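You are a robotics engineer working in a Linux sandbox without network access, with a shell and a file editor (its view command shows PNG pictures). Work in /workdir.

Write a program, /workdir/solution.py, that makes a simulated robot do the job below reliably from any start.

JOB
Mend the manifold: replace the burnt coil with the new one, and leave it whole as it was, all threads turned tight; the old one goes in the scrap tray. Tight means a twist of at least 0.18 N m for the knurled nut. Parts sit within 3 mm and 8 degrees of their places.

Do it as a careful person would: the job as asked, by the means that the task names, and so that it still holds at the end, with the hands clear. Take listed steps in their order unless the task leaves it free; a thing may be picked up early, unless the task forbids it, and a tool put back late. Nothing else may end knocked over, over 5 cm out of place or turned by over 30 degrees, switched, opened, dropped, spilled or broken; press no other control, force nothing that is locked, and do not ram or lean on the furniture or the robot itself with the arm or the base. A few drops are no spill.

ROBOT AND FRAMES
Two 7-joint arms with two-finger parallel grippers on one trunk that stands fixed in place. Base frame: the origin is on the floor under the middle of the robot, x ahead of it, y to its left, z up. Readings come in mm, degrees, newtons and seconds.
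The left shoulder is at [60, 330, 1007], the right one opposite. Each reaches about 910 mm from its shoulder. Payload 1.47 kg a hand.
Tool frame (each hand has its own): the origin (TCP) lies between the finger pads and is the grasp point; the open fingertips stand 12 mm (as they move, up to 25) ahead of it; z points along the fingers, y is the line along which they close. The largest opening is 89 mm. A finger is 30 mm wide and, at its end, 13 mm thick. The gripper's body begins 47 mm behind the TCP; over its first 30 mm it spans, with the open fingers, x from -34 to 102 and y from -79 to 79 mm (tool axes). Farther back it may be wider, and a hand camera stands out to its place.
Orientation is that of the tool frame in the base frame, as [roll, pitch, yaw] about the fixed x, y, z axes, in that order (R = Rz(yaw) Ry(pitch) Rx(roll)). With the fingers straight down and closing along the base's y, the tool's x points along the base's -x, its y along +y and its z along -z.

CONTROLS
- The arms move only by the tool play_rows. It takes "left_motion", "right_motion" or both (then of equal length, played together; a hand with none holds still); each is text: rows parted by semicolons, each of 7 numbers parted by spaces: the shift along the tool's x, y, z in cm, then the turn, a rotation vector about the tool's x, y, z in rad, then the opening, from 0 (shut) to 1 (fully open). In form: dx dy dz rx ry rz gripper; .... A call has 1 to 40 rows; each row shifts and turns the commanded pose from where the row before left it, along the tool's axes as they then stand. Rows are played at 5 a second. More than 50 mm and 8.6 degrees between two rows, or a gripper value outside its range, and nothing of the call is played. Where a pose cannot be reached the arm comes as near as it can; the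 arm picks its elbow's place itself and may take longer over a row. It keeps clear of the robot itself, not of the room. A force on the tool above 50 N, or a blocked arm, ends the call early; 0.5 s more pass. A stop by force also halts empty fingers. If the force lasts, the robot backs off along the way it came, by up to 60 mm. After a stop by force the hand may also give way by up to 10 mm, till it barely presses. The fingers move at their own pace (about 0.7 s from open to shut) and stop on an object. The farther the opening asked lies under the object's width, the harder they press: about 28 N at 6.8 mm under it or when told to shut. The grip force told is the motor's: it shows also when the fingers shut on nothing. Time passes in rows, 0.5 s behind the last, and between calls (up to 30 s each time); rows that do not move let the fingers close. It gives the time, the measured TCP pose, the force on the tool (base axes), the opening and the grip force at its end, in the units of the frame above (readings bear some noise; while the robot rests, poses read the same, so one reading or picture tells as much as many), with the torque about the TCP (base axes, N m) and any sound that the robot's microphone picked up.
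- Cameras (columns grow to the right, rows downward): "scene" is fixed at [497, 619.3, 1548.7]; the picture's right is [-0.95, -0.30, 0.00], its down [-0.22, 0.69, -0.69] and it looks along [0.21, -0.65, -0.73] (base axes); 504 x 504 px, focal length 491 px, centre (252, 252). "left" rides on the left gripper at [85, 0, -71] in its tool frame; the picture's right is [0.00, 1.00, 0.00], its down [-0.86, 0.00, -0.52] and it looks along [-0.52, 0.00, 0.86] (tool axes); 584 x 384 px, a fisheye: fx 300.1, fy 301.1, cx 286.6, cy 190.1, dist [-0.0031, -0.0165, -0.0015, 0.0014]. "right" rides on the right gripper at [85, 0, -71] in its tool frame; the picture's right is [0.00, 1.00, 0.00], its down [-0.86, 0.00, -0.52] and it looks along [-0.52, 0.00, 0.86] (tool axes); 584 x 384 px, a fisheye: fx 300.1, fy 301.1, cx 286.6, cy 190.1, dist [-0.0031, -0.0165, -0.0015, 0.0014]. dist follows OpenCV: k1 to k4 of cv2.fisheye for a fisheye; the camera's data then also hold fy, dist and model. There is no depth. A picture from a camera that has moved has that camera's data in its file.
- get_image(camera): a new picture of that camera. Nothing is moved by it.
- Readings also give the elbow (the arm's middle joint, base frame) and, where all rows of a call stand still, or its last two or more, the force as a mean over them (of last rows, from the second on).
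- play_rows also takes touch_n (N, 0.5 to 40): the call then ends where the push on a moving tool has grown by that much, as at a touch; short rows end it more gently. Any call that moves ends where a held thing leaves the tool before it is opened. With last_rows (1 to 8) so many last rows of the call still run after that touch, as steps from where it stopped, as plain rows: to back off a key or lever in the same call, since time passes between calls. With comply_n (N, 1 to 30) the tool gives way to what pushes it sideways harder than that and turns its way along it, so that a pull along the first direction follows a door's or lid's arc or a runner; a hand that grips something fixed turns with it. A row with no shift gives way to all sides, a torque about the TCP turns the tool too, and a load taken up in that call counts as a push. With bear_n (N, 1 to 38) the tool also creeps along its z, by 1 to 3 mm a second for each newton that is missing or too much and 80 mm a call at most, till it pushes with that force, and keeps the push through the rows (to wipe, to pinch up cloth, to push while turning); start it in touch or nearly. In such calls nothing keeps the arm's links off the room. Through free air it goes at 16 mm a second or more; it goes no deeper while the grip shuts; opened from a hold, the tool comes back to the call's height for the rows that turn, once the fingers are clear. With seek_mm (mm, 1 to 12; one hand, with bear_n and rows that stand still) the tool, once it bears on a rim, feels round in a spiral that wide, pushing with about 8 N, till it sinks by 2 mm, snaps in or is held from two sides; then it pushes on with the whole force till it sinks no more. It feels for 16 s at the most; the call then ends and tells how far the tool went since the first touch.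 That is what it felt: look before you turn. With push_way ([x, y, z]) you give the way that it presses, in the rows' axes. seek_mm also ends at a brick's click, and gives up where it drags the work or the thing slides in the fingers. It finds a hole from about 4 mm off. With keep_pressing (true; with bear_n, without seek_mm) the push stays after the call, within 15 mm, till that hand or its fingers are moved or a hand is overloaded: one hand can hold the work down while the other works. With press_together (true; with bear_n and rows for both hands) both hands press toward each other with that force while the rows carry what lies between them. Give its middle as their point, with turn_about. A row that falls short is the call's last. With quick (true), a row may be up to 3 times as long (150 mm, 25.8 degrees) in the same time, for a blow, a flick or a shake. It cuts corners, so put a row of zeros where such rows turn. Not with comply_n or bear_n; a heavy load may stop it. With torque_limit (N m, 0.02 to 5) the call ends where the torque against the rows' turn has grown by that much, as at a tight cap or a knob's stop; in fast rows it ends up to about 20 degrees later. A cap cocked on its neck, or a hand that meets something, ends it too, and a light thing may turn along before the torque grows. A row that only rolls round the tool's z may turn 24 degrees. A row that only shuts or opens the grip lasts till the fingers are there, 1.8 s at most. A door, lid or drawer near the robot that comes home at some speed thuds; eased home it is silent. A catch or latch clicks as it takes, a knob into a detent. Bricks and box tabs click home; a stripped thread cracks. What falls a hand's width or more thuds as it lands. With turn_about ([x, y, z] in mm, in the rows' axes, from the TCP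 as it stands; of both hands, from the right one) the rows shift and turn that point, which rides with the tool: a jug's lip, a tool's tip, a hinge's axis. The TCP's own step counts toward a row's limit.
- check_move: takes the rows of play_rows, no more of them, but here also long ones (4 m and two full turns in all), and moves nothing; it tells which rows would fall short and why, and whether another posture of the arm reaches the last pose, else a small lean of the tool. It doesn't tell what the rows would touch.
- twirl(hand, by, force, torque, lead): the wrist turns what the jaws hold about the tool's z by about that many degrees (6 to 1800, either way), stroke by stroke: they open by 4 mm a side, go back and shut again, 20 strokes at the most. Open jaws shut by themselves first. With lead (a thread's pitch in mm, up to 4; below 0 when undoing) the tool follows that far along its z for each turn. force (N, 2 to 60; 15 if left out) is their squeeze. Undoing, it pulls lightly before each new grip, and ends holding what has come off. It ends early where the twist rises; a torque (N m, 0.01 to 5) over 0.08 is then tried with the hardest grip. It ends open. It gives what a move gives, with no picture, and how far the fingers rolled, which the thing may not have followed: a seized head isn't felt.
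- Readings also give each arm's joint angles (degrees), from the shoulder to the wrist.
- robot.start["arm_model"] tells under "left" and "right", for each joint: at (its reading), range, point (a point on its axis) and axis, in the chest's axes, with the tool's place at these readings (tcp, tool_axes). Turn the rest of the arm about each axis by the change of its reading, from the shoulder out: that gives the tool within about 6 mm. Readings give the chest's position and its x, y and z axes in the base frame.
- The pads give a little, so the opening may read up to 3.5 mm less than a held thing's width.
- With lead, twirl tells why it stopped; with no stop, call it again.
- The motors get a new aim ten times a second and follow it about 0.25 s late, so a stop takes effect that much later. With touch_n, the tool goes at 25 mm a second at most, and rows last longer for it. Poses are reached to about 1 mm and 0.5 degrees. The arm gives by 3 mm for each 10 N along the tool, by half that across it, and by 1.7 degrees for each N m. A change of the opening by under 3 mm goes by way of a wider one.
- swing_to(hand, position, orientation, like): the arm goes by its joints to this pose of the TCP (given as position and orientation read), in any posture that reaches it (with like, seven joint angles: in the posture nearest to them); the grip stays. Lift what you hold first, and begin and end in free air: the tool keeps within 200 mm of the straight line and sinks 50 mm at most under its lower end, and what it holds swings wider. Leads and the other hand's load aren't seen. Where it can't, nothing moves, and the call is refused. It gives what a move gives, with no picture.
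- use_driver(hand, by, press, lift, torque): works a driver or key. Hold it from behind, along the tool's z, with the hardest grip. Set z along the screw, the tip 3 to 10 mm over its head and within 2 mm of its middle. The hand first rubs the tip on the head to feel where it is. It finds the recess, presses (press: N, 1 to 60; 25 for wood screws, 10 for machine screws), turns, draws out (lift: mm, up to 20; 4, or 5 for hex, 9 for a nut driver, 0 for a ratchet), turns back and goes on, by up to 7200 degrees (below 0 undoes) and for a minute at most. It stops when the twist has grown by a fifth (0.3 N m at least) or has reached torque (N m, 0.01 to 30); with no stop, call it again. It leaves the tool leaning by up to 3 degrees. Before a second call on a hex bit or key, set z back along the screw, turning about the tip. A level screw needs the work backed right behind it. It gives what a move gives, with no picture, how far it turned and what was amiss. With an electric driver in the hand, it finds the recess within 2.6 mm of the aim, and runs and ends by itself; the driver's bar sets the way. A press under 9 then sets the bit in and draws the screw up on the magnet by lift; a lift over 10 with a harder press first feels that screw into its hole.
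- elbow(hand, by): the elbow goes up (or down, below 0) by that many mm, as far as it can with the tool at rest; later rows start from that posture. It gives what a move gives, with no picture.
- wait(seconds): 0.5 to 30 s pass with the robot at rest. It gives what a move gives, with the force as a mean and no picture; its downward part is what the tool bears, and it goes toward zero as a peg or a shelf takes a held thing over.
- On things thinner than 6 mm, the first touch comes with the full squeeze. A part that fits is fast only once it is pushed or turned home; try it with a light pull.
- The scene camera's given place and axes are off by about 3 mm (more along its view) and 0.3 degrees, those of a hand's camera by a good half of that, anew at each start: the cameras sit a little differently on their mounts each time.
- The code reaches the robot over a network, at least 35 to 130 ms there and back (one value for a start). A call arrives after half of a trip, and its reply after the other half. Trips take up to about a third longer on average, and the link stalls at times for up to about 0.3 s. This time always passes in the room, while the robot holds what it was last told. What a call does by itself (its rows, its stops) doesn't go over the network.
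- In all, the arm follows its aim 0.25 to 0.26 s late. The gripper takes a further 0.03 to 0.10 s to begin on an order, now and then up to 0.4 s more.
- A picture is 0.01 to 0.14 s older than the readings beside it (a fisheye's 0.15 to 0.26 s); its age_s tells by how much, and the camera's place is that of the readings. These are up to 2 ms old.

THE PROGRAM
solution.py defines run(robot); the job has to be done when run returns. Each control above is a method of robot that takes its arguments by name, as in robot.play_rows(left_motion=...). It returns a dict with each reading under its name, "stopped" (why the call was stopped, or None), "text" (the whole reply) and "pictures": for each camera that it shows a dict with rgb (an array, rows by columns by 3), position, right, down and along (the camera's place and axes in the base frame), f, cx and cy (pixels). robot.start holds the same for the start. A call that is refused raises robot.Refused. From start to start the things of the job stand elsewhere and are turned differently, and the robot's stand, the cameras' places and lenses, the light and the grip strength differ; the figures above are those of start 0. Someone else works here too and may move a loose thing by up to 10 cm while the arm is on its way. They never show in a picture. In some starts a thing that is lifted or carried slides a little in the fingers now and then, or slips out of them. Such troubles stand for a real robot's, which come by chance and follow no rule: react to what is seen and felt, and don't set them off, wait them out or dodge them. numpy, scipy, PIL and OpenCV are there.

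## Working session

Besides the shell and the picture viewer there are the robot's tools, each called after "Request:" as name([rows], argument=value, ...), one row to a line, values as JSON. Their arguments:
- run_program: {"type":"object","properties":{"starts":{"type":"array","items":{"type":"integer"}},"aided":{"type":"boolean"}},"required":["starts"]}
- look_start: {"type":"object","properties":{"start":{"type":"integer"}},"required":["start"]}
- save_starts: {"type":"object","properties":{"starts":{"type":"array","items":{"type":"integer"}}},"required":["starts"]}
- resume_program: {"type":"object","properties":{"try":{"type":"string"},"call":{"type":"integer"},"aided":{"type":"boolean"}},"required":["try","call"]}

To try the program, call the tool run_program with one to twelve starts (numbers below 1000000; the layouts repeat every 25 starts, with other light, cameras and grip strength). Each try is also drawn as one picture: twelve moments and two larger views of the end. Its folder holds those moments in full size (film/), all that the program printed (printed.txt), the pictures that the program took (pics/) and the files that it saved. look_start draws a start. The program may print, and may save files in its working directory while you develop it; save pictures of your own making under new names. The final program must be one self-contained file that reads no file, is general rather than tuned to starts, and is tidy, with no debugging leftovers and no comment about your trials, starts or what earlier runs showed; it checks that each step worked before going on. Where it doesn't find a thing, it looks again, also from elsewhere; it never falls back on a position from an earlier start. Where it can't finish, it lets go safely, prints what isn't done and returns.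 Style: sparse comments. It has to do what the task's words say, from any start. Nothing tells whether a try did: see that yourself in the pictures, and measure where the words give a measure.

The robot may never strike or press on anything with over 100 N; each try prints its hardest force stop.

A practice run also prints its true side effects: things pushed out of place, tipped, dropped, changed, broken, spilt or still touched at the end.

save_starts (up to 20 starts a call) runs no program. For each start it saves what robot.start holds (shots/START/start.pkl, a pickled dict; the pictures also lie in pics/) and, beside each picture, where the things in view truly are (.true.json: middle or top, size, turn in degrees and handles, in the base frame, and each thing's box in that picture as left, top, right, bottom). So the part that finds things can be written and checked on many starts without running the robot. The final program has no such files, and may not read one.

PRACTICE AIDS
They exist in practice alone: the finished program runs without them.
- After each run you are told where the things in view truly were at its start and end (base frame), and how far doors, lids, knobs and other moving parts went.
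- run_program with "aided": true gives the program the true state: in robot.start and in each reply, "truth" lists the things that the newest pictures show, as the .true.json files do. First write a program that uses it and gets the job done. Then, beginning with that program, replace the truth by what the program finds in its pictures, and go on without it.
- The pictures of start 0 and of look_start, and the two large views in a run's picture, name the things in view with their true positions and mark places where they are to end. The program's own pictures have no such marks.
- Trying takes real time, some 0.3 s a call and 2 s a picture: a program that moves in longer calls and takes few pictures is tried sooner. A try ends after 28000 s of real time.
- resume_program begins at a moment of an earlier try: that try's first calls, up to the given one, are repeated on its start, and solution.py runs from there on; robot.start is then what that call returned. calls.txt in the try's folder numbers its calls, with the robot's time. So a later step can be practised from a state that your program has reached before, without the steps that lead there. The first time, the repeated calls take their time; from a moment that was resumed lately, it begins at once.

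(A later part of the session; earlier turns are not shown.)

View /workdir/dev/sc0.png

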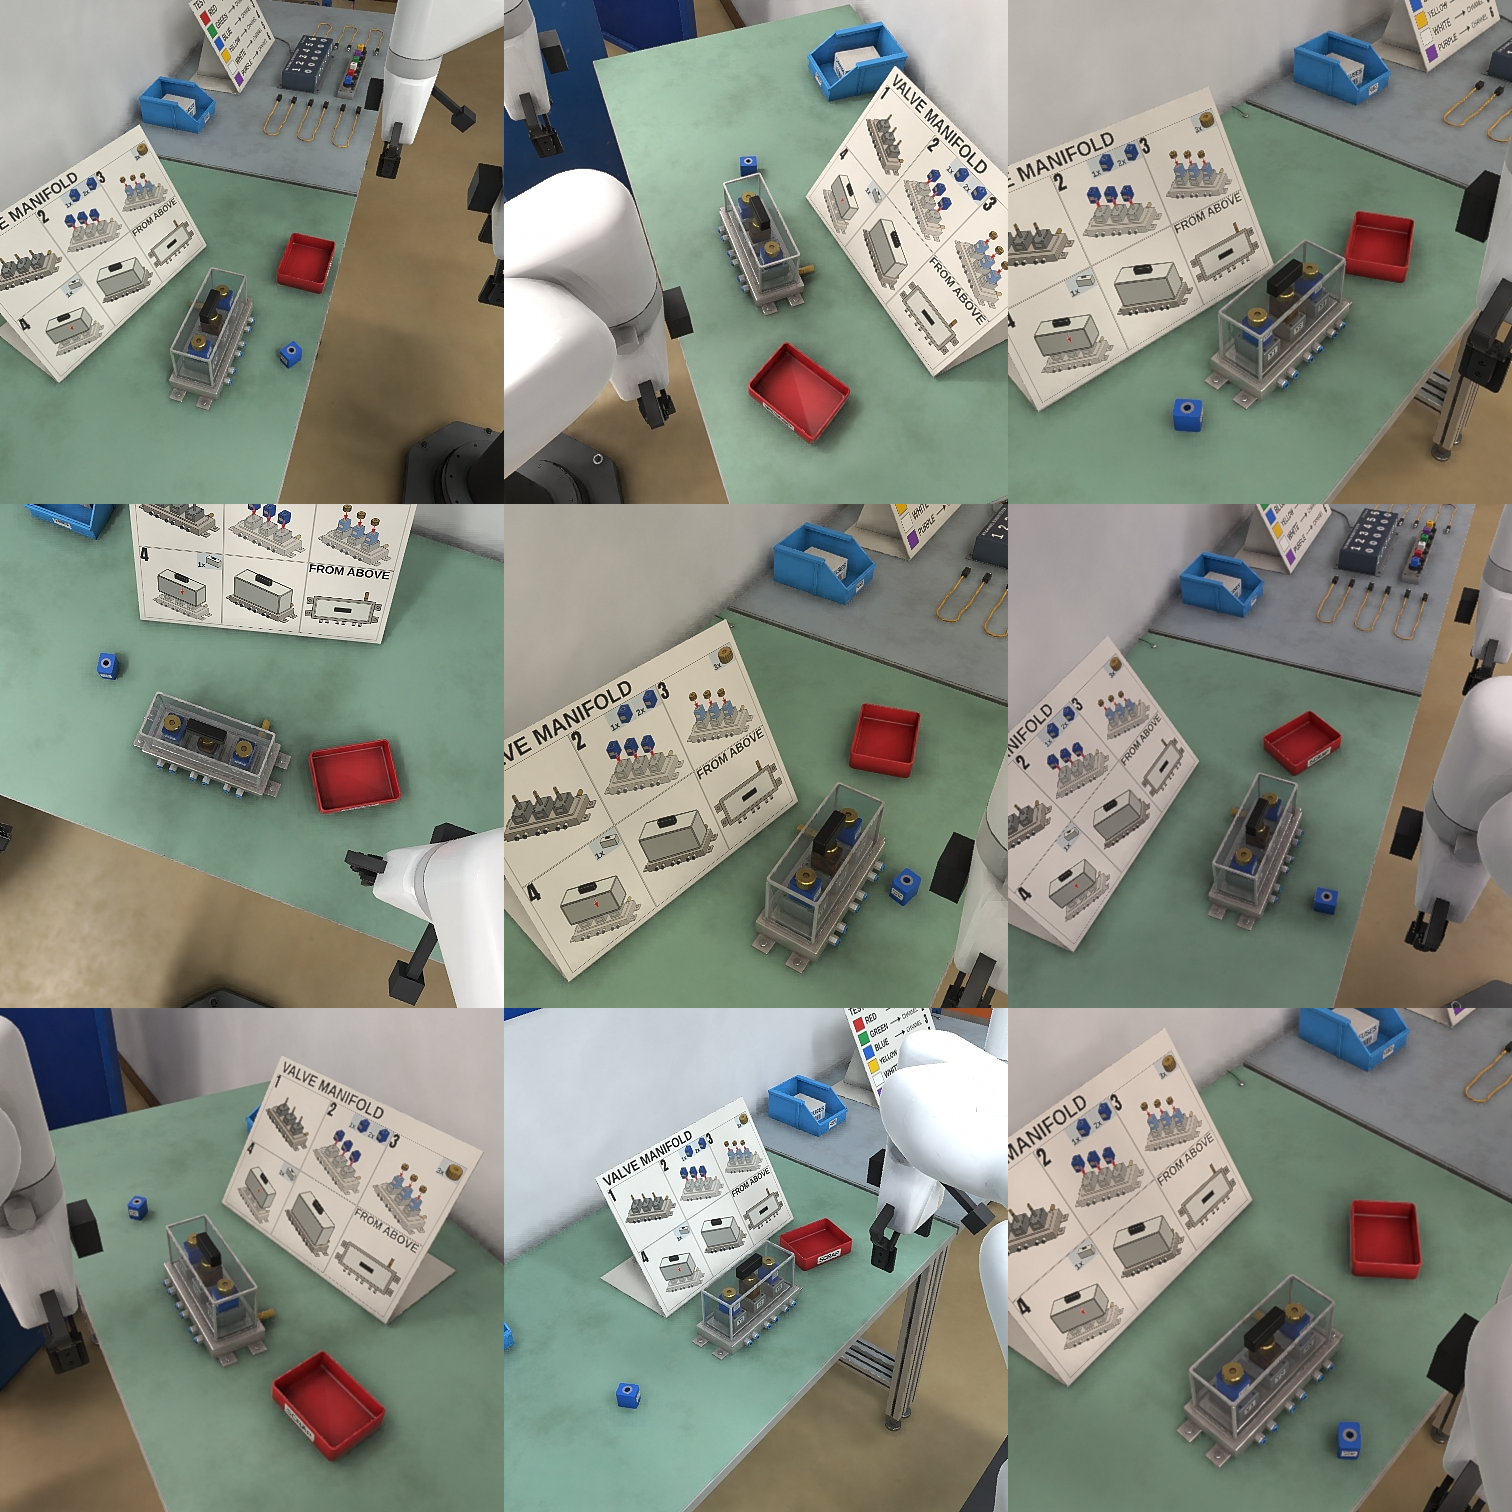

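View /workdir/dev/sc1.png

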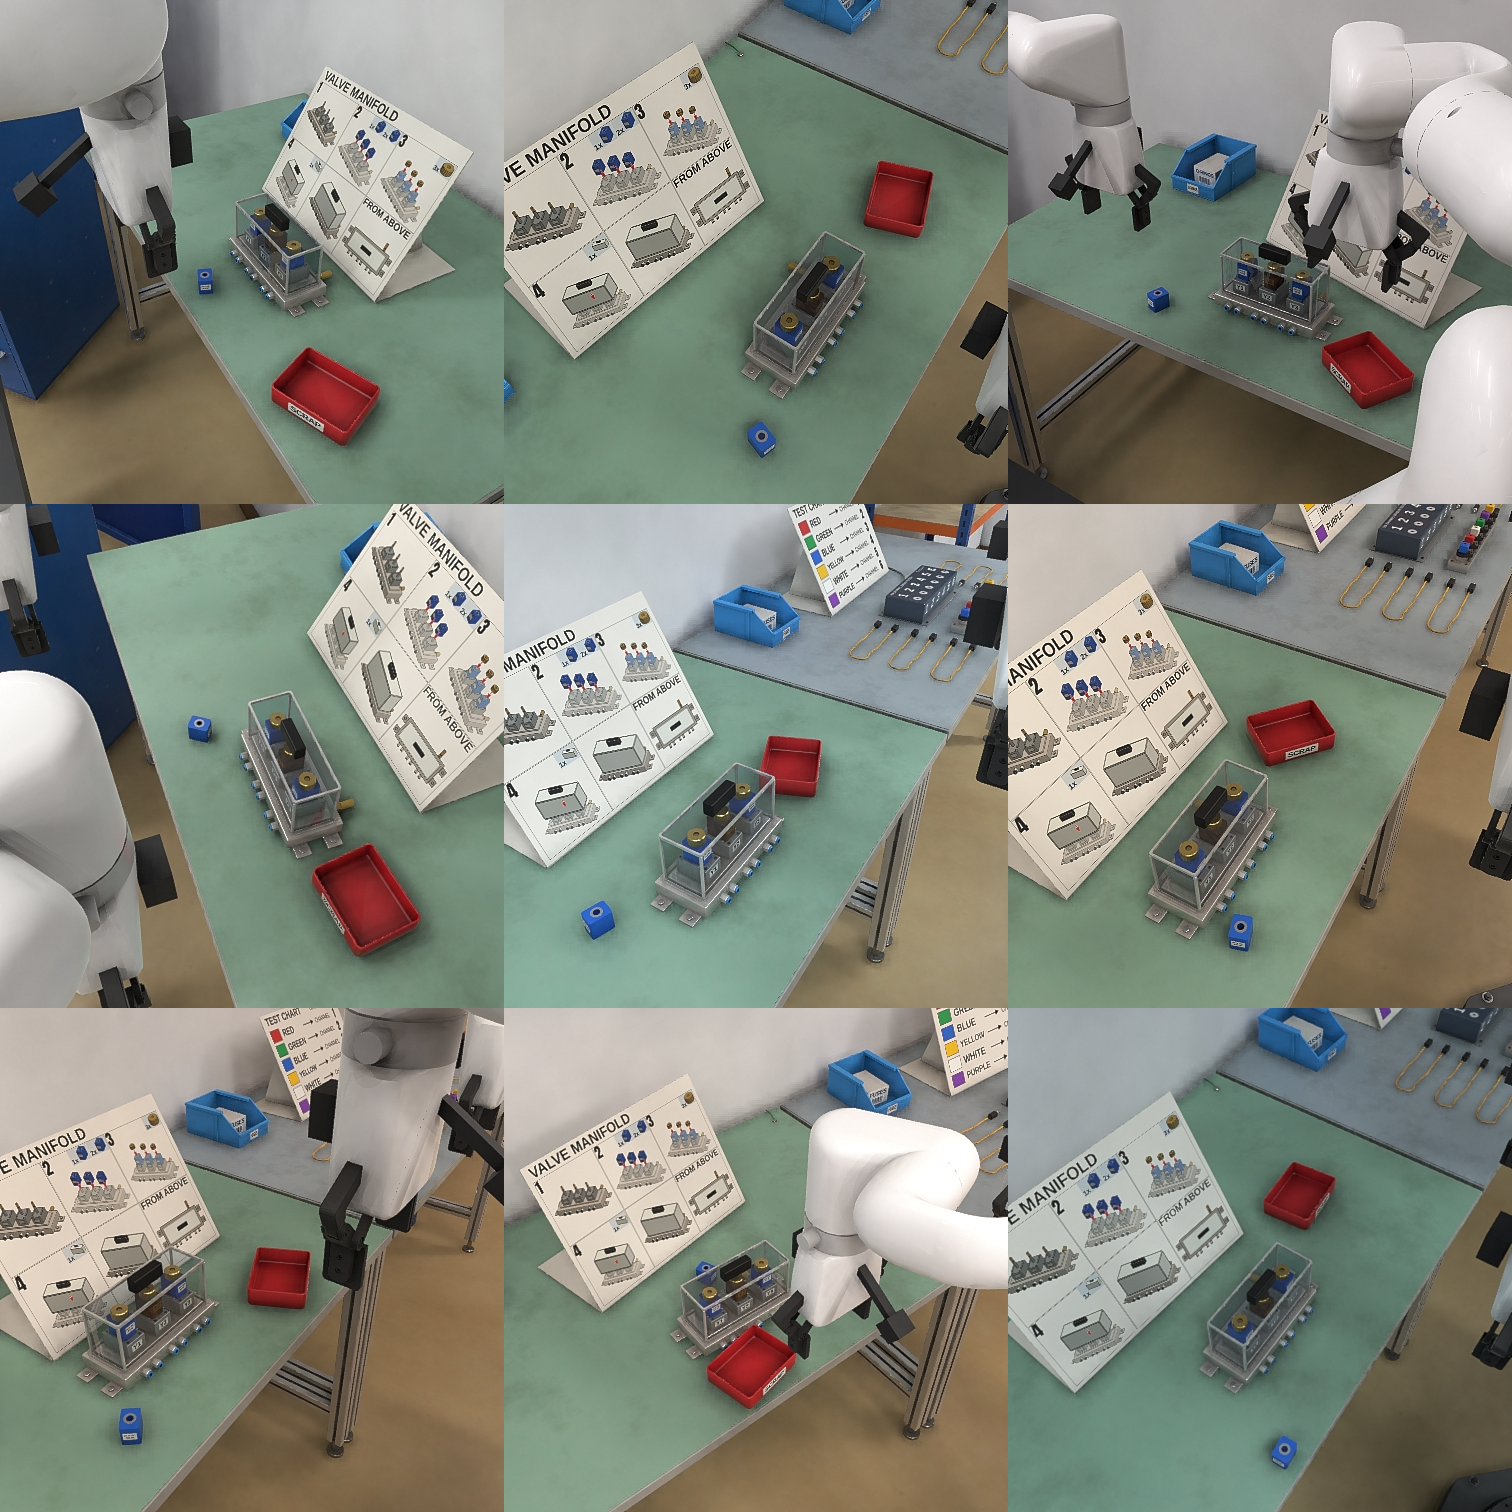

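View /workdir/dev/sc2.png

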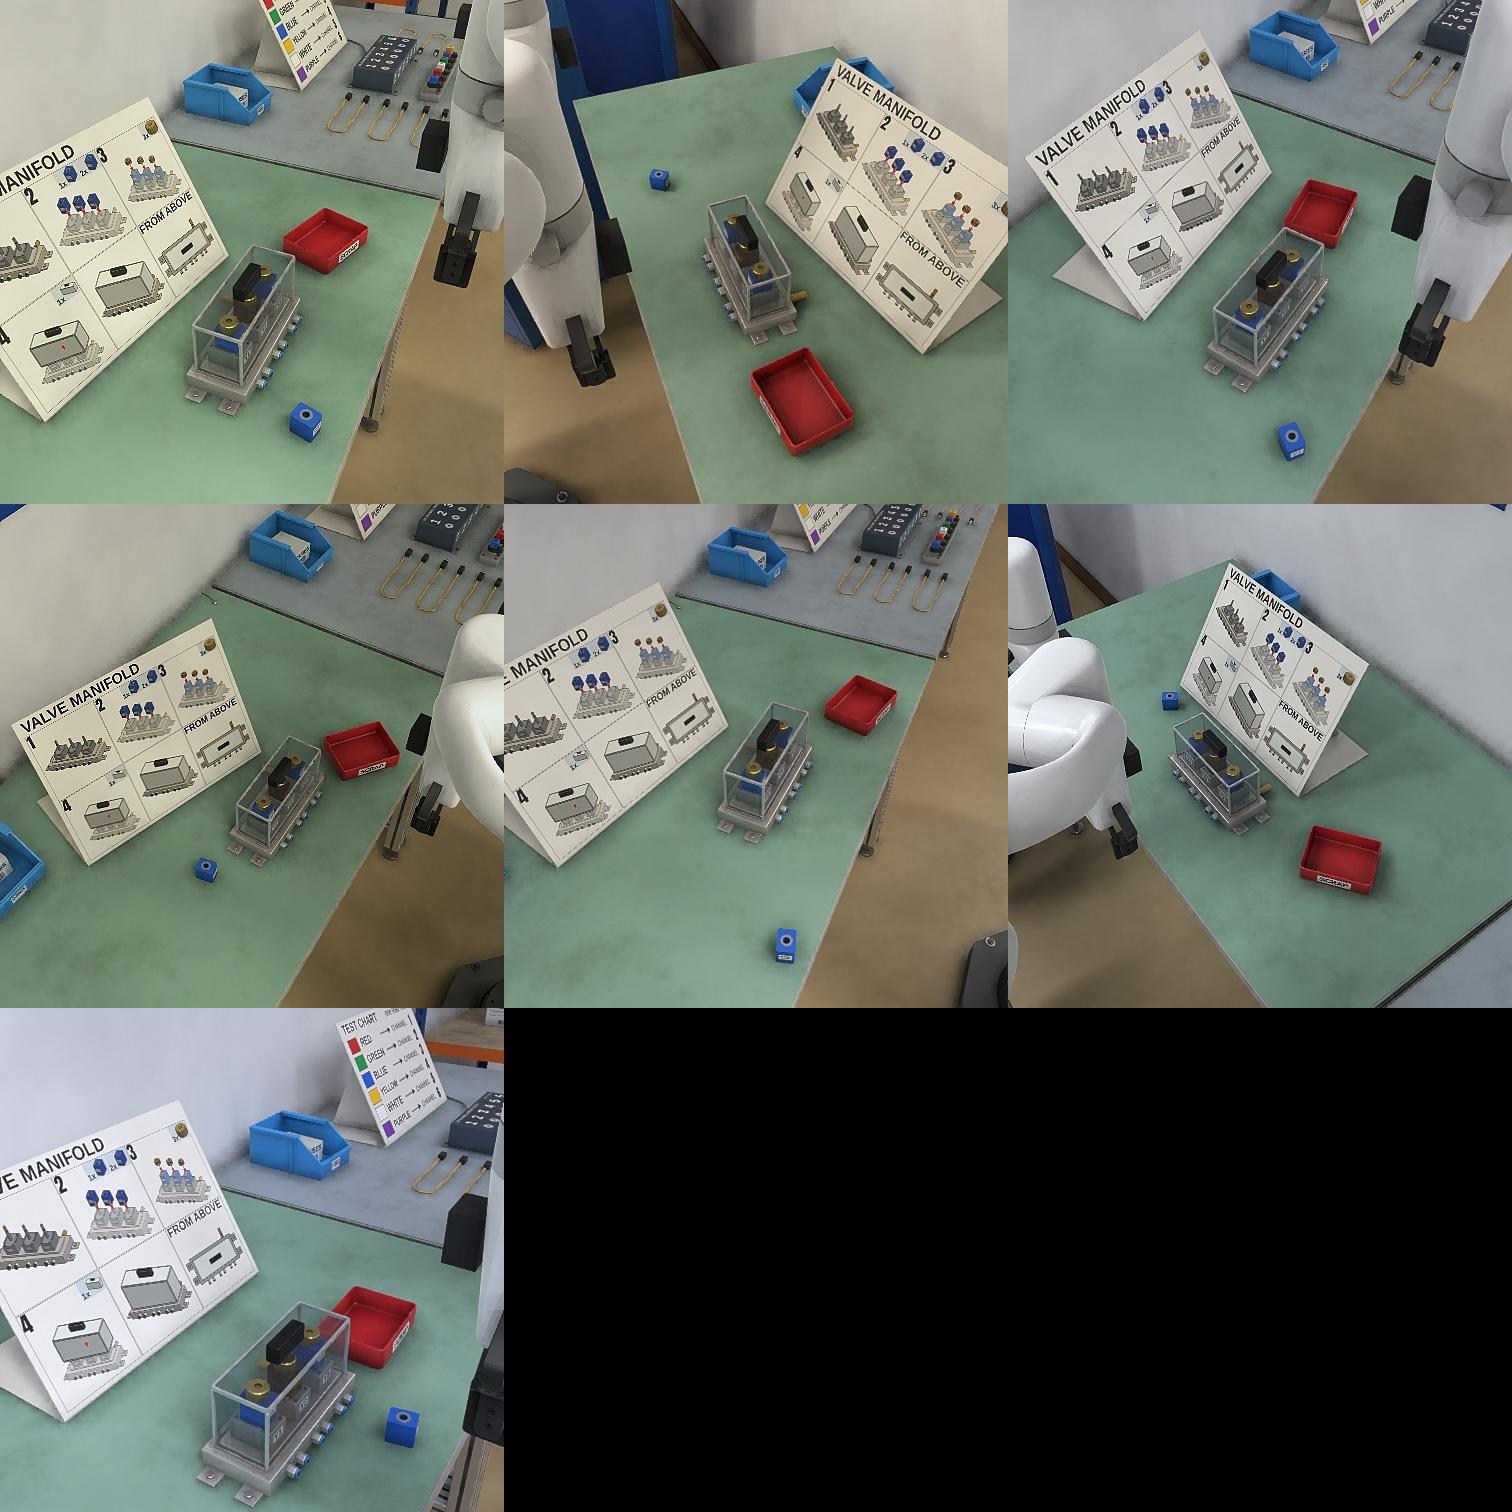

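```bash
cd /workdir; cat > dev/lib.py <<'E'
import numpy as np, cv2
from scipy.spatial.transform import Rotation as Rot

def down(yaw=0.0, lean=0.0):
    """Fingers down; yaw 0 closes along base y with the camera toward the robot."""
    return (Rot.from_euler('z', yaw, degrees=True) * Rot.from_euler('y', 180 + lean, degrees=True)).as_matrix()

class Arm:
    def __init__(s, robot, name, state):
        s.robot, s.name, s.state = robot, name, state
        s.grip = min(1.0, state['r'][name + '_gripper_width'] / 88.7)
    def get(s, k): return s.state['r'][s.name + '_' + k]
    @property
    def p(s): return np.array(s.get('position'), float)
    @property
    def R(s): return Rot.from_euler('xyz', s.get('orientation'), degrees=True).as_matrix()
    def rows(s, p, R, step=40.0, turn=8.0, grip=None):
        p0, R0 = s.p, s.R
        rv = Rot.from_matrix(R0.T @ R).as_rotvec()
        n = int(max(1, np.ceil(np.linalg.norm(p - p0) / step), np.ceil(np.degrees(np.linalg.norm(rv)) / turn)))
        out = []
        g = s.grip if grip is None else grip
        for i in range(n):
            Ri = R0 @ Rot.from_rotvec(rv * i / n).as_matrix()
            out.append([*(Ri.T @ (p - p0) / n / 10), *(rv / n), g])
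        return out
    def play(s, rows, **kw):
        for i in range(0, len(rows), 40):
            txt = '; '.join(' '.join('%.5f' % v for v in r) for r in rows[i:i + 40])
            r = s.robot.play_rows(**{s.name + '_motion': txt}, **kw)
            s.state['r'] = r
            s.grip = rows[i:i + 40][-1][6]
            if r['stopped']: break
        return r
    def move(s, p, R=None, step=40.0, grip=None, **kw):
        p = np.array(p, float)
        R = s.R if R is None else R
        r = s.play(s.rows(p, R, step, grip=grip), **kw)
        print('move', s.name, np.round(p, 1), 'err', np.round(s.p - p, 2), np.round(np.degrees(Rot.from_matrix(s.R @ R.T).as_rotvec()), 2), 'F', s.get('ft_force'), 'T', s.get('ft_torque'), 'w', s.get('gripper_width'), r['stopped'], 't', r['time'])
        return r
    def hold(s, g, n=1, **kw):
        r = s.play([[0] * 6 + [g]] * n, **kw)
        print('grip', s.name, g, 'w', s.get('gripper_width'), 'gf', s.get('grasp_force'), 'F', s.get('ft_force'), 'T', s.get('ft_torque'), s.p, r['stopped'])
        return r
    def look(s):
        r = s.robot.get_image(camera=s.name)
        return r['pictures'][s.name]

def truth(r, name):
    return [t for t in r['truth'] if t['name'] == name and 'centre' in t]
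E
cat > dev/mk.sh <<'E'
#!/bin/bash
cat /workdir/dev/lib.py $1 > /workdir/solution.py
E
chmod +x dev/mk.sh
cat > dev/e1.py <<'E'
def run(robot):
    import os
    print(os.getcwd(), [a for a in dir(robot) if not a.startswith('_')])
    st = {'r': robot.start}
    print(robot.start.keys()); print(type(robot.start['truth']), robot.start['truth'])
    L = Arm(robot, 'left', st); Rr = Arm(robot, 'right', st)
    M = np.array([725, 150, 0.])
    r = L.move(M + [-60, 0, 1000], down(0)); print(r['text']); print(r.keys(), r['pictures'].keys())
    r = robot.get_image(camera='left'); print(r['text'], r.keys())
    L.move(M + [0, 0, 930], down(0)); L.look()
    L.move(M + [-90, 0, 900], down(0)); L.look()
    L.move(M + [-110, 0, 850], down(0, -25)); L.look()
    L.move(M + [-60, 0, 980], down(0, -35)); L.look()
    L.move(M + [0, 0, 930], down(-90)); L.look()
    L.move(M + [0, 80, 930], down(-90)); L.look()
    L.move([578, 136, 930], down(0)); L.look()
    L.move([578, 136, 830], down(0)); L.look()
    L.move([578, 136, 830], down(55)); L.look()
    L.move([578, 136, 800], down(55)); L.look()
    robot.get_image(camera='scene')
E
dev/mk.sh dev/e1.py
```

```text
(no output)
```

Request:
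run_program(starts=[0], aided=true)

```text
start 0: the program ran to its end; ended at 22 s after 23 calls; force stops 0; side effects: none; picture: runs/003_start0/film.png
truly, at the start (base frame, mm): coil middle [725.0, 208.0, 812.0], turned -90.0 degrees; new coil middle [578.0, 136.0, 756.0], turned -35.0 degrees; coil middle [725.0, 92.0, 812.0], turned -90.0 degrees; clear hood middle [725.0, 150.0, 819.0], turned -90.0 degrees; knurled nut middle [725.0, 208.0, 834.0], turned -90.0 degrees; knurled nut middle [725.0, 150.0, 834.0], turned -90.0 degrees; knurled nut middle [725.0, 92.0, 834.0], turned -90.0 degrees; burnt coil middle [725.0, 150.0, 812.0], turned -90.0 degrees; scrap tray top [603.0, -95.0, 744.0], turned -91.0 degrees; scrap tray middle [603.0, -95.0, 757.0], turned -91.0 degrees
truly, at the end (base frame, mm): coil middle [725.0, 208.0, 812.0], turned -90.0 degrees; new coil middle [578.0, 136.0, 756.0], turned -35.0 degrees; coil middle [725.0, 92.0, 812.0], turned -90.0 degrees; clear hood middle [725.0, 150.0, 819.0], turned -90.0 degrees; knurled nut middle [725.0, 208.0, 834.0], turned -90.0 degrees; knurled nut middle [725.0, 150.0, 834.0], turned -90.0 degrees; knurled nut middle [725.0, 92.0, 834.0], turned -90.0 degrees; burnt coil middle [725.0, 150.0, 812.0], turned -90.0 degrees; scrap tray top [603.0, -95.0, 744.0], turned -91.0 degrees; scrap tray middle [603.0, -95.0, 757.0], turned -91.0 degrees; leaflet middle [989.0, 80.0, 873.0], turned -108.0 degrees
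tation: [-180.0, 0.0, 180.0]
left_ft_force: [0.7, -0.1, -0.5]
left_ft_torque: [0.02, -0.05, 0.01]
left_gripper_width: 88.7
left_grasp_force: 0.0
left_joint angles: [37.0, 36.6, -32.9, 65.3, 19.0, 83.1, -172.9]
left_elbow: [244.8, 226.4, 1214.6]
right_position: [484.9, -97.5, 1063.6]
right_orientation: [-180.0, 0.0, 179.9]
right_ft_force: [-0.8, -1.1, -0.1]
right_ft_torque: [-0.01, -0.01, -0.01]
right_gripper_width: 88.8
right_grasp_force: 0.0
right_joint angles: [25.0, 0.9, 3.7, 100.0, -0.1, 79.1, -151.2]
right_elbow: [110.6, -303.9, 1298.0]
left joints allow a turn about the tool's z of: [0.0, -360.0]
chest position: [-0.0, 0.0, 1006.9]
chest axes: [[1.0, 0.0, 0.0], [0.0, 1.0, 0.0], [0.0, 0.0, 1.0]]
dict_keys(['stopped', 'text', 'time', 'left_position', 'left_orientation', 'left_ft_force', 'left_ft_torque', 'left_gripper_width', 'left_grasp_force', 'left_joint angles', 'left_elbow', 'right_position', 'right_orientation', 'right_ft_force', 'right_ft_torque', 'right_gripper_width', 'right_grasp_force', 'right_joint angles', 'right_elbow', "left joints allow a turn about the tool's z of", 'chest position', 'chest axes', 'truth', 'pictures']) dict_keys([])
taken dict_keys(['stopped', 'text', 'taken', 'truth', 'pictures'])
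move left [725. 150. 930.] err [ 0.4  1.5 -2.2] [-0.   0.2 -0. ] F [-0.4, 0.7, -1.2] T [-0.01, 0.02, 0.01] w 88.7 None t 4.7
move left [635. 150. 900.] err [ 1.  -1.2  0.2] [ 0.  0. -0.] F [0.3, -0.2, 0.5] T [-0.01, -0.03, -0.02] w 88.7 None t 6.9
move left [615. 150. 850.] err [1.  0.9 1.1] [ 0.18 -0.2   0.18] F [0.0, 0.0, -0.5] T [0.01, 0.01, 0.02] w 88.7 None t 8.6
move left [665. 150. 980.] err [ 0.   1.1 -0.8] [-0.  -0.  -0.2] F [-0.4, -0.4, 0.8] T [-0.01, -0.01, 0.0] w 88.7 None t 10.2
move left [725. 150. 930.] err [-29.8   0.1  23.1] [-13.59 -13.38  42.74] F [-0.1, 0.3, 0.2] T [0.02, 0.0, 0.01] w 88.7 None t 13.3
move left [725. 230. 930.] err [-29.4 -78.6  23. ] [-13.74 -13.35  42.25] F [-0.1, -0.6, -0.2] T [0.01, 0.0, 0.05] w 88.7 None t 15.0
move left [578. 136. 930.] err [-0.4  0.7  1.2] [0.6 0.  0.1] F [0.0, -0.6, -0.3] T [-0.02, 0.04, 0.0] w 88.7 None t 17.2
move left [578. 136. 830.] err [-0.3 -0.3  0.1] [-0.2  0.2 -0.1] F [-0.7, 0.0, -0.1] T [-0.02, 0.05, 0.05] w 88.7 None t 18.6
move left [578. 136. 830.] err [-1.3 -0.8 -0.7] [-0.28 -0.05  0.1 ] F [0.0, 0.1, 0.3] T [0.02, 0.01, 0.01] w 88.7 None t 20.8
move left [578. 136. 800.] err [-0.3 -0.7  0.7] [0.2  0.11 0.  ] F [0.0, -0.2, -0.9] T [0.01, 0.0, 0.01] w 88.7 None t 21.8
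```

```bash
cd /workdir; ls runs/003_start0 runs/003_start0/*/; head -c 2500 runs/003_start0/printed.txt; cat runs/003_start0/calls.txt | cut -c1-200 | head -30
cat > dev/sheet.py <<'E'
import sys,glob
from PIL import Image, ImageDraw
out=sys.argv[1]; cols=int(sys.argv[2]); sc=float(sys.argv[3]); fs=sys.argv[4:]
ims=[Image.open(f).convert('RGB') for f in fs]
w=int(max(i.width for i in ims)*sc);h=int(max(i.height for i in ims)*sc)
S=Image.new('RGB',(w*cols,h*((len(ims)+cols-1)//cols)))
for k,(i,f) in enumerate(zip(ims,fs)):
    i=i.resize((int(i.width*sc),int(i.height*sc)),Image.LANCZOS); ImageDraw.Draw(i).text((3,3),'/'.join(f.split('/')[-3::2]),fill=(255,255,0)); S.paste(i,(w*(k%cols),h*(k//cols)))
S.save(out)
E
python3 dev/sheet.py dev/v.png 3 1 runs/003_start0/pics/*left.png
```

```text
runs/003_start0:
calls.txt
film
film.png
pics
printed.txt
solution.py

runs/003_start0/film/:
00_0s.png
01_0s.png
02_7s.png
03_7s.png
04_13s.png
05_13s.png
06_19s.png
07_19s.png
08_22s.png
09_22s.png
10_22s.png
11_22s.png

runs/003_start0/pics/:
000_left.json
000_left.png
000_right.json
000_right.png
000_scene.json
000_scene.png
002_left.json
002_left.png
004_left.json
004_left.png
007_left.json
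007_left.png
009_left.json
009_left.png
011_left.json
011_left.png
014_left.json
014_left.png
016_left.json
016_left.png
018_left.json
018_left.png
021_left.json
021_left.png
023_left.json
023_left.png
025_left.json
025_left.png
026_scene.json
026_scene.png
/workdir/runs/003_start0 ['Refused', 'start']
dict_keys(['stopped', 'text', 'time', 'left_position', 'left_orientation', 'left_ft_force', 'left_ft_torque', 'left_gripper_width', 'left_grasp_force', 'left_joint angles', 'left_elbow', 'right_position', 'right_orientation', 'right_ft_force', 'right_ft_torque', 'right_gripper_width', 'right_grasp_force', 'right_joint angles', 'right_elbow', 'chest position', 'chest axes', 'truth', 'pictures', 'arm_model'])
<class 'list'> [{'name': 'coil', 'centre': [725.0, 208.0, 812.0], 'size': [26.0, 34.0, 32.0], 'yaw': -90.0, 'tilt': 0, 'foot_top_z': [796.0, 828.0]}, {'name': 'new coil', 'centre': [578.0, 136.0, 756.0], 'size': [26.0, 34.0, 32.0], 'yaw': -35.0, 'tilt': 0, 'foot_top_z': [740.0, 772.0]}, {'name': 'coil', 'centre': [725.0, 92.0, 812.0], 'size': [26.0, 34.0, 32.0], 'yaw': -90.0, 'tilt': 0, 'foot_top_z': [796.0, 828.0]}, {'name': 'clear hood', 'centre': [725.0, 150.0, 819.0], 'size': [191.0, 71.0, 111.0], 'yaw': -90.0, 'tilt': 0, 'foot_top_z': [764.0, 875.0]}, {'name': 'knurled nut', 'centre': [725.0, 208.0, 834.0], 'size': [26.0, 26.0, 13.0], 'yaw': -90.0, 'tilt': 0, 'foot_top_z': [828.0, 841.0]}, {'name': 'knurled nut', 'centre': [725.0, 150.0, 834.0], 'size': [26.0, 26.0, 13.0], 'yaw': -90.0, 'tilt': 0, 'foot_top_z': [828.0, 841.0]}, {'name': 'knurled nut', 'centre': [725.0, 92.0, 834.0], 'size': [26.0, 26.0, 13.0], 'yaw': -90.0, 'tilt': 0, 'foot_top_z': [828.0, 841.0]}, {'name': 'burnt coil', 'centre': [725.0, 150.0, 812.0], 'size': [26.0, 34.0, 32.0], 'yaw': -90.0, 'tilt':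 0, 'foot_top_z': [796.0, 828.0]}, {'name': 'scrap tray', 'top': [603.0, -95.0, 744.0], 'size': [116.0, 86.0], 'yaw': -91.0}, {'name': 'scrap tray', 'centre': [603.0, -95.0, 757.0], 'size': [130.0, 100.0, 35.0], 'yaw': -91.0, 'tilt': 0, 'foot_top_z': [740.0, 775.0]}]
move left [ 665.  150. 1000.] err [-1.6 -1.4  1.1] [-0.  0. -0.] F [0.7, -0.1, -0.5] T [0.02, -0.05, 0.01] w 88.7 None t 3.2
time: 3.2
left_position: [663.4, 148.6, 1001.1]
left_orientation: [-180.0, 0.0, 180.0]
left_ft_force: [0.7, -0.1, -0.5]
left_ft_torque: [0.02, -0.05, 0.01]
left_gripper_width: 88.7
left_grasp_force: 0.0
left_joint angles: [37.0, 36.6, -32.9, 65.3, 19.0, 83.1, -172.9]
left_elbow: [244.8, 226.4, 1214.6]
right_position: [484.9, -97.5, 1063.6]
right_orientation: [-180.0, 0.0, 179.9]
right_ft_force: [-0.8, -1.1, -0.1]
right_ft_torque: [-0.01, -0.01, -0.01]
right_gripper_width: 88.8
right_grasp_force: 0.0
right_joint angles: [25.0, 0.9, 3.7, 100.0, -0.1, 79.1,1 3.2 s play_rows
2 3.3 s get_image
3 4.7 s play_rows
4 4.9 s get_image
5 6.9 s play_rows
6 7.0 s get_image
7 8.6 s play_rows
8 8.8 s get_image
9 10.2 s play_rows
10 10.3 s get_image
11 13.3 s play_rows
12 13.4 s get_image
13 15.0 s play_rows
14 15.2 s get_image
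15 17.2 s play_rows
16 17.3 s get_image
17 18.6 s play_rows
18 18.7 s get_image
19 20.8 s play_rows
20 20.9 s get_image
21 21.8 s play_rows
22 21.9 s get_image
23 22.0 s get_image
```

View /workdir/dev/v.png

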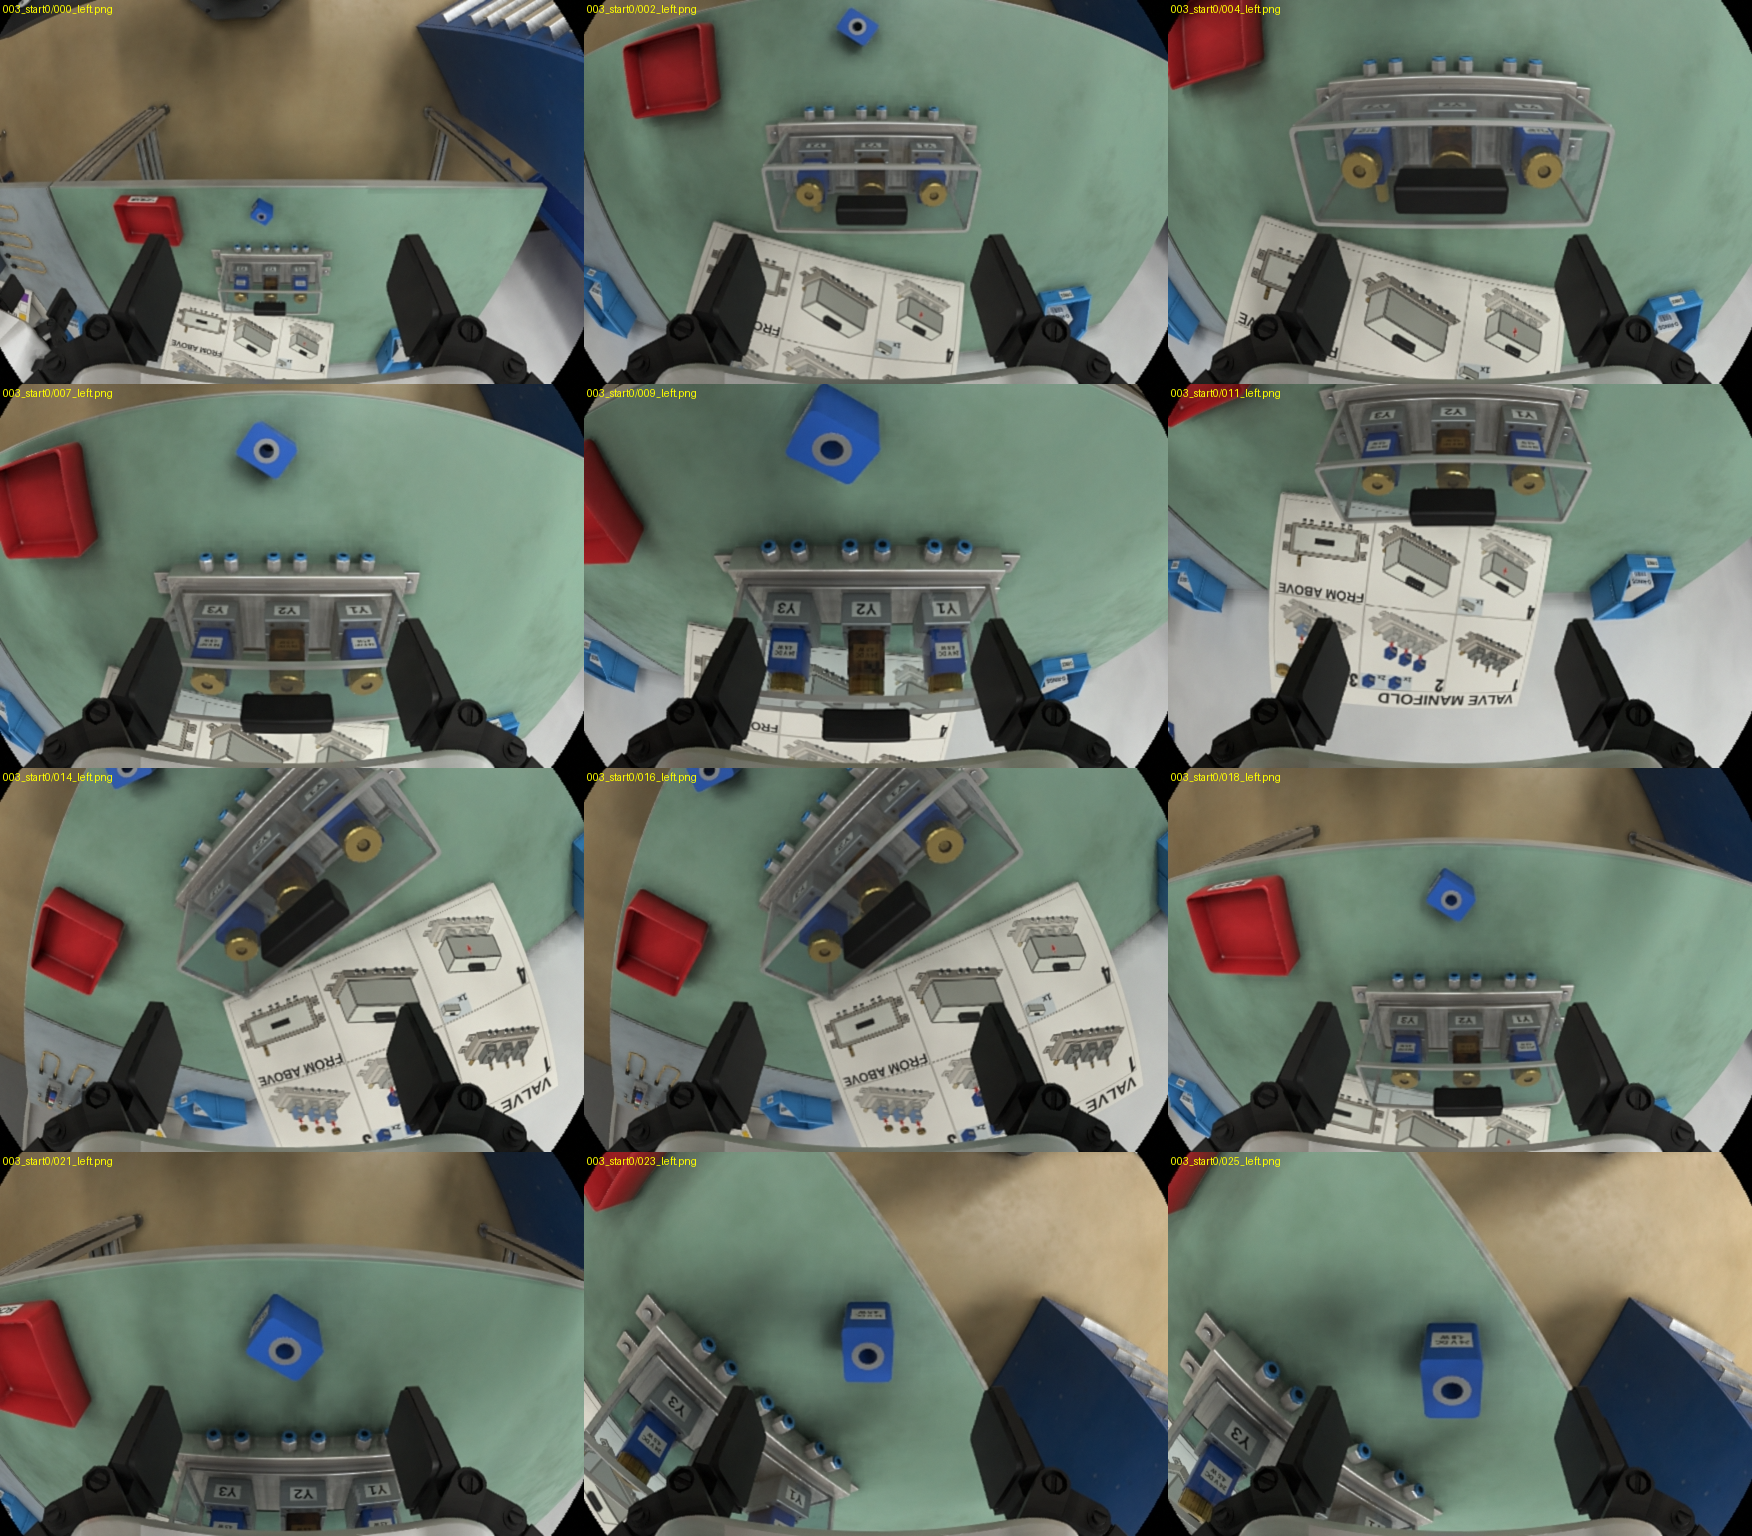

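```bash
cd /workdir; python3 -c "
from PIL import Image
a=Image.open('runs/003_start0/pics/011_left.png').crop((90,0,430,330)).rotate(180).resize((1020,990),Image.LANCZOS)
b=Image.open('runs/003_start0/pics/009_left.png').crop((120,140,450,370)).rotate(180).resize((825,575),Image.LANCZOS)
c=Image.open('runs/003_start0/pics/004_left.png').crop((115,45,455,240)).rotate(180).resize((850,488),Image.LANCZOS)
S=Image.new('RGB',(1870,1063));S.paste(a,(0,0));S.paste(b,(1020,0));S.paste(c,(1020,575));S.save('dev/v.png')"
```

```text
(no output)
```

View /workdir/dev/v.png

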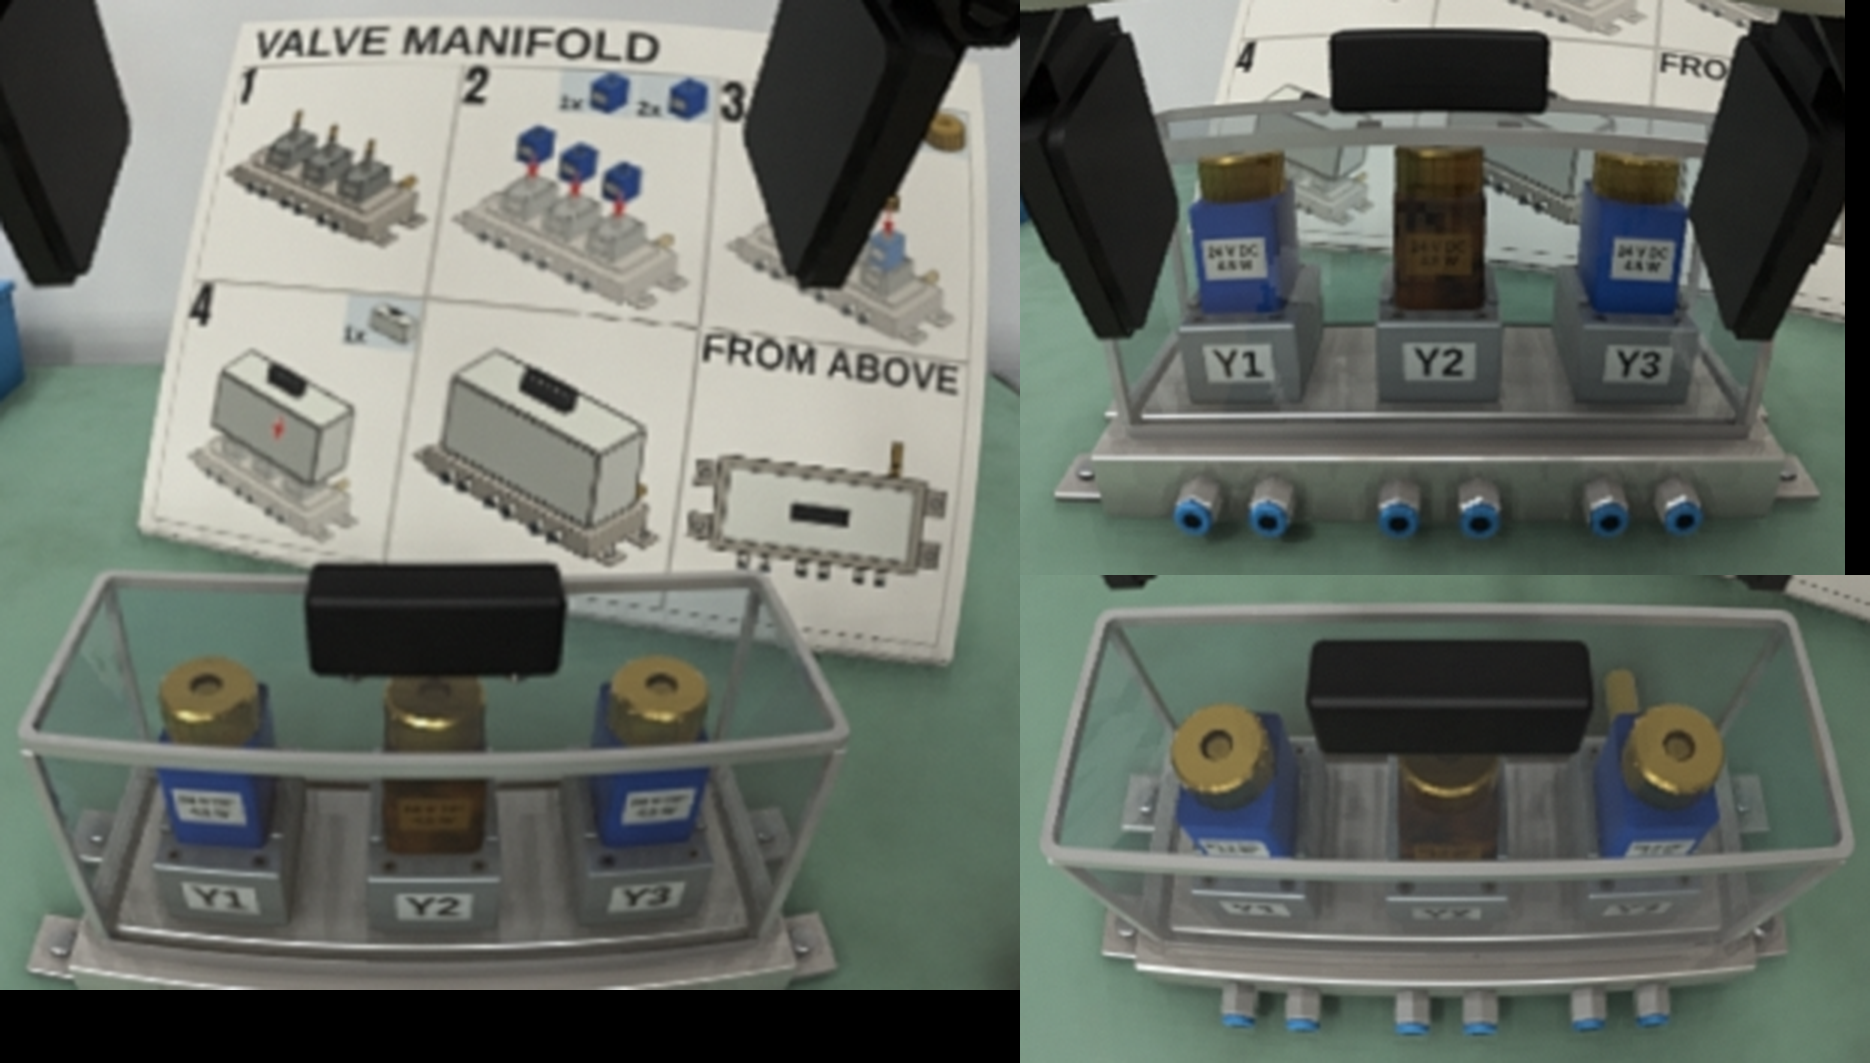

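```bash
cd /workdir; cat > dev/cam.py <<'E'
import numpy as np, cv2, json
from PIL import Image
def load(f):
    d=json.load(open(f.replace('.png','.json'))); d['rgb']=np.array(Image.open(f).convert('RGB')); return d
class Cam:
    def __init__(s,pic):
        s.rgb=np.asarray(pic['rgb']); s.p=np.array(pic['position'],float)
        A=np.array([pic['right'],pic['down'],pic['along']],float); u,_,vt=np.linalg.svd(A); s.A=u@vt
        s.f=np.array([pic['f'],pic.get('fy',pic['f'])],float); s.c=np.array([pic['cx'],pic['cy']],float)
        s.k=np.array(pic['dist'],float) if pic.get('model')=='fisheye' else None
    def bend(s,t):
        q=t*t; k=s.k; return t*(1+q*(k[0]+q*(k[1]+q*(k[2]+q*k[3]))))
    def px(s,P):
        v=(np.asarray(P,float)-s.p)@s.A.T
        if s.k is None: return v[...,:2]/v[...,2:]*s.f+s.c
        r=np.maximum(np.hypot(v[...,0],v[...,1]),1e-9)
        return v[...,:2]*(s.bend(np.arctan2(r,v[...,2]))/r)[...,None]*s.f+s.c
    def ray(s,uv):
        m=(np.asarray(uv,float)-s.c)/s.f
        if s.k is None: v=np.concatenate([m,np.ones_like(m[...,:1])],-1)
        else:
            d=np.maximum(np.linalg.norm(m,axis=-1),1e-9); t=d.copy()
            for _ in range(8): t=t+d-s.bend(t)
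            v=np.concatenate([m*(np.sin(t)/d)[...,None],np.cos(t)[...,None]],-1)
        v=v@s.A; return v/np.linalg.norm(v,axis=-1,keepdims=True)
    def on(s,uv,z):
        d=s.ray(uv); return s.p+d*((z-s.p[2])/d[...,2])[...,None]
    def plane(s,o,ex,ey,hx,hy,res):
        a=np.arange(-hx,hx+1e-6,res);b=np.arange(-hy,hy+1e-6,res)
        P=np.array(o,float)+a[None,:,None]*np.array(ex,float)+b[:,None,None]*np.array(ey,float)
        uv=s.px(P).astype(np.float32); return cv2.remap(s.rgb,uv[...,0],uv[...,1],cv2.INTER_CUBIC)
def grid(im,hx,hy,res,step=10):
    im=im.copy(); o=im.copy()
    for x in range(-int(hx//step)*step,int(hx)+1,step):
        cv2.line(o,(int(round((x+hx)/res)),0),(int(round((x+hx)/res)),9999),(255,0,0) if x==0 else (255,255,0),1)
    for y in range(-int(hy//step)*step,int(hy)+1,step):
        cv2.line(o,(0,int(round((y+hy)/res))),(9999,int(round((y+hy)/res))),(255,0,0) if y==0 else (255,255,0),1)
    return cv2.addWeighted(im,.7,o,.3,0)
def tile(ims,cols,f='dev/v.png'):
    h=max(i.shape[0] for i in ims);w=max(i.shape[1] for i in ims)
    S=np.zeros((h*((len(ims)+cols-1)//cols),w*cols,3),np.uint8)
    for k,i in enumerate(ims):
        if i.ndim==2:i=np.dstack([i]*3)
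        S[h*(k//cols):h*(k//cols)+i.shape[0],w*(k%cols):w*(k%cols)+i.shape[1]]=i
    Image.fromarray(S).save(f)
E
cd /workdir; PYTHONPATH=dev python3 -c "
from cam import *
D='runs/003_start0/pics/'
ims=[]
g=lambda im:(255*(im/255.)**.6).astype(np.uint8)
for n in ['004','002','014']:
    c=Cam(load(D+n+'_left.png')); ims.append(grid(g(c.plane([725,150,875],[0,-1,0],[-1,0,0],45,30,.15)),45,30,.15))
for n in ['009','007','011']:
    c=Cam(load(D+n+'_left.png')); ims.append(grid(g(c.plane([717,150,860],[0,-1,0],[0,0,-1],45,30,.15)),45,30,.15))
for n in ['025','023','021']:
    c=Cam(load(D+n+'_left.png')); a=np.radians(-35); ims.append(grid(g(c.plane([578,136,772],[np.cos(a),np.sin(a),0],[np.sin(a),-np.cos(a),0],45,30,.15)),45,30,.15))
tile(ims,3)"
```

```text
Traceback (most recent call last):
  File "<string>", line 2, in <module>
    from cam import *
  File "/workdir/dev/cam.py", line 1, in <module>
    import numpy as np, cv2, json
ModuleNotFoundError: No module named 'cv2'
```

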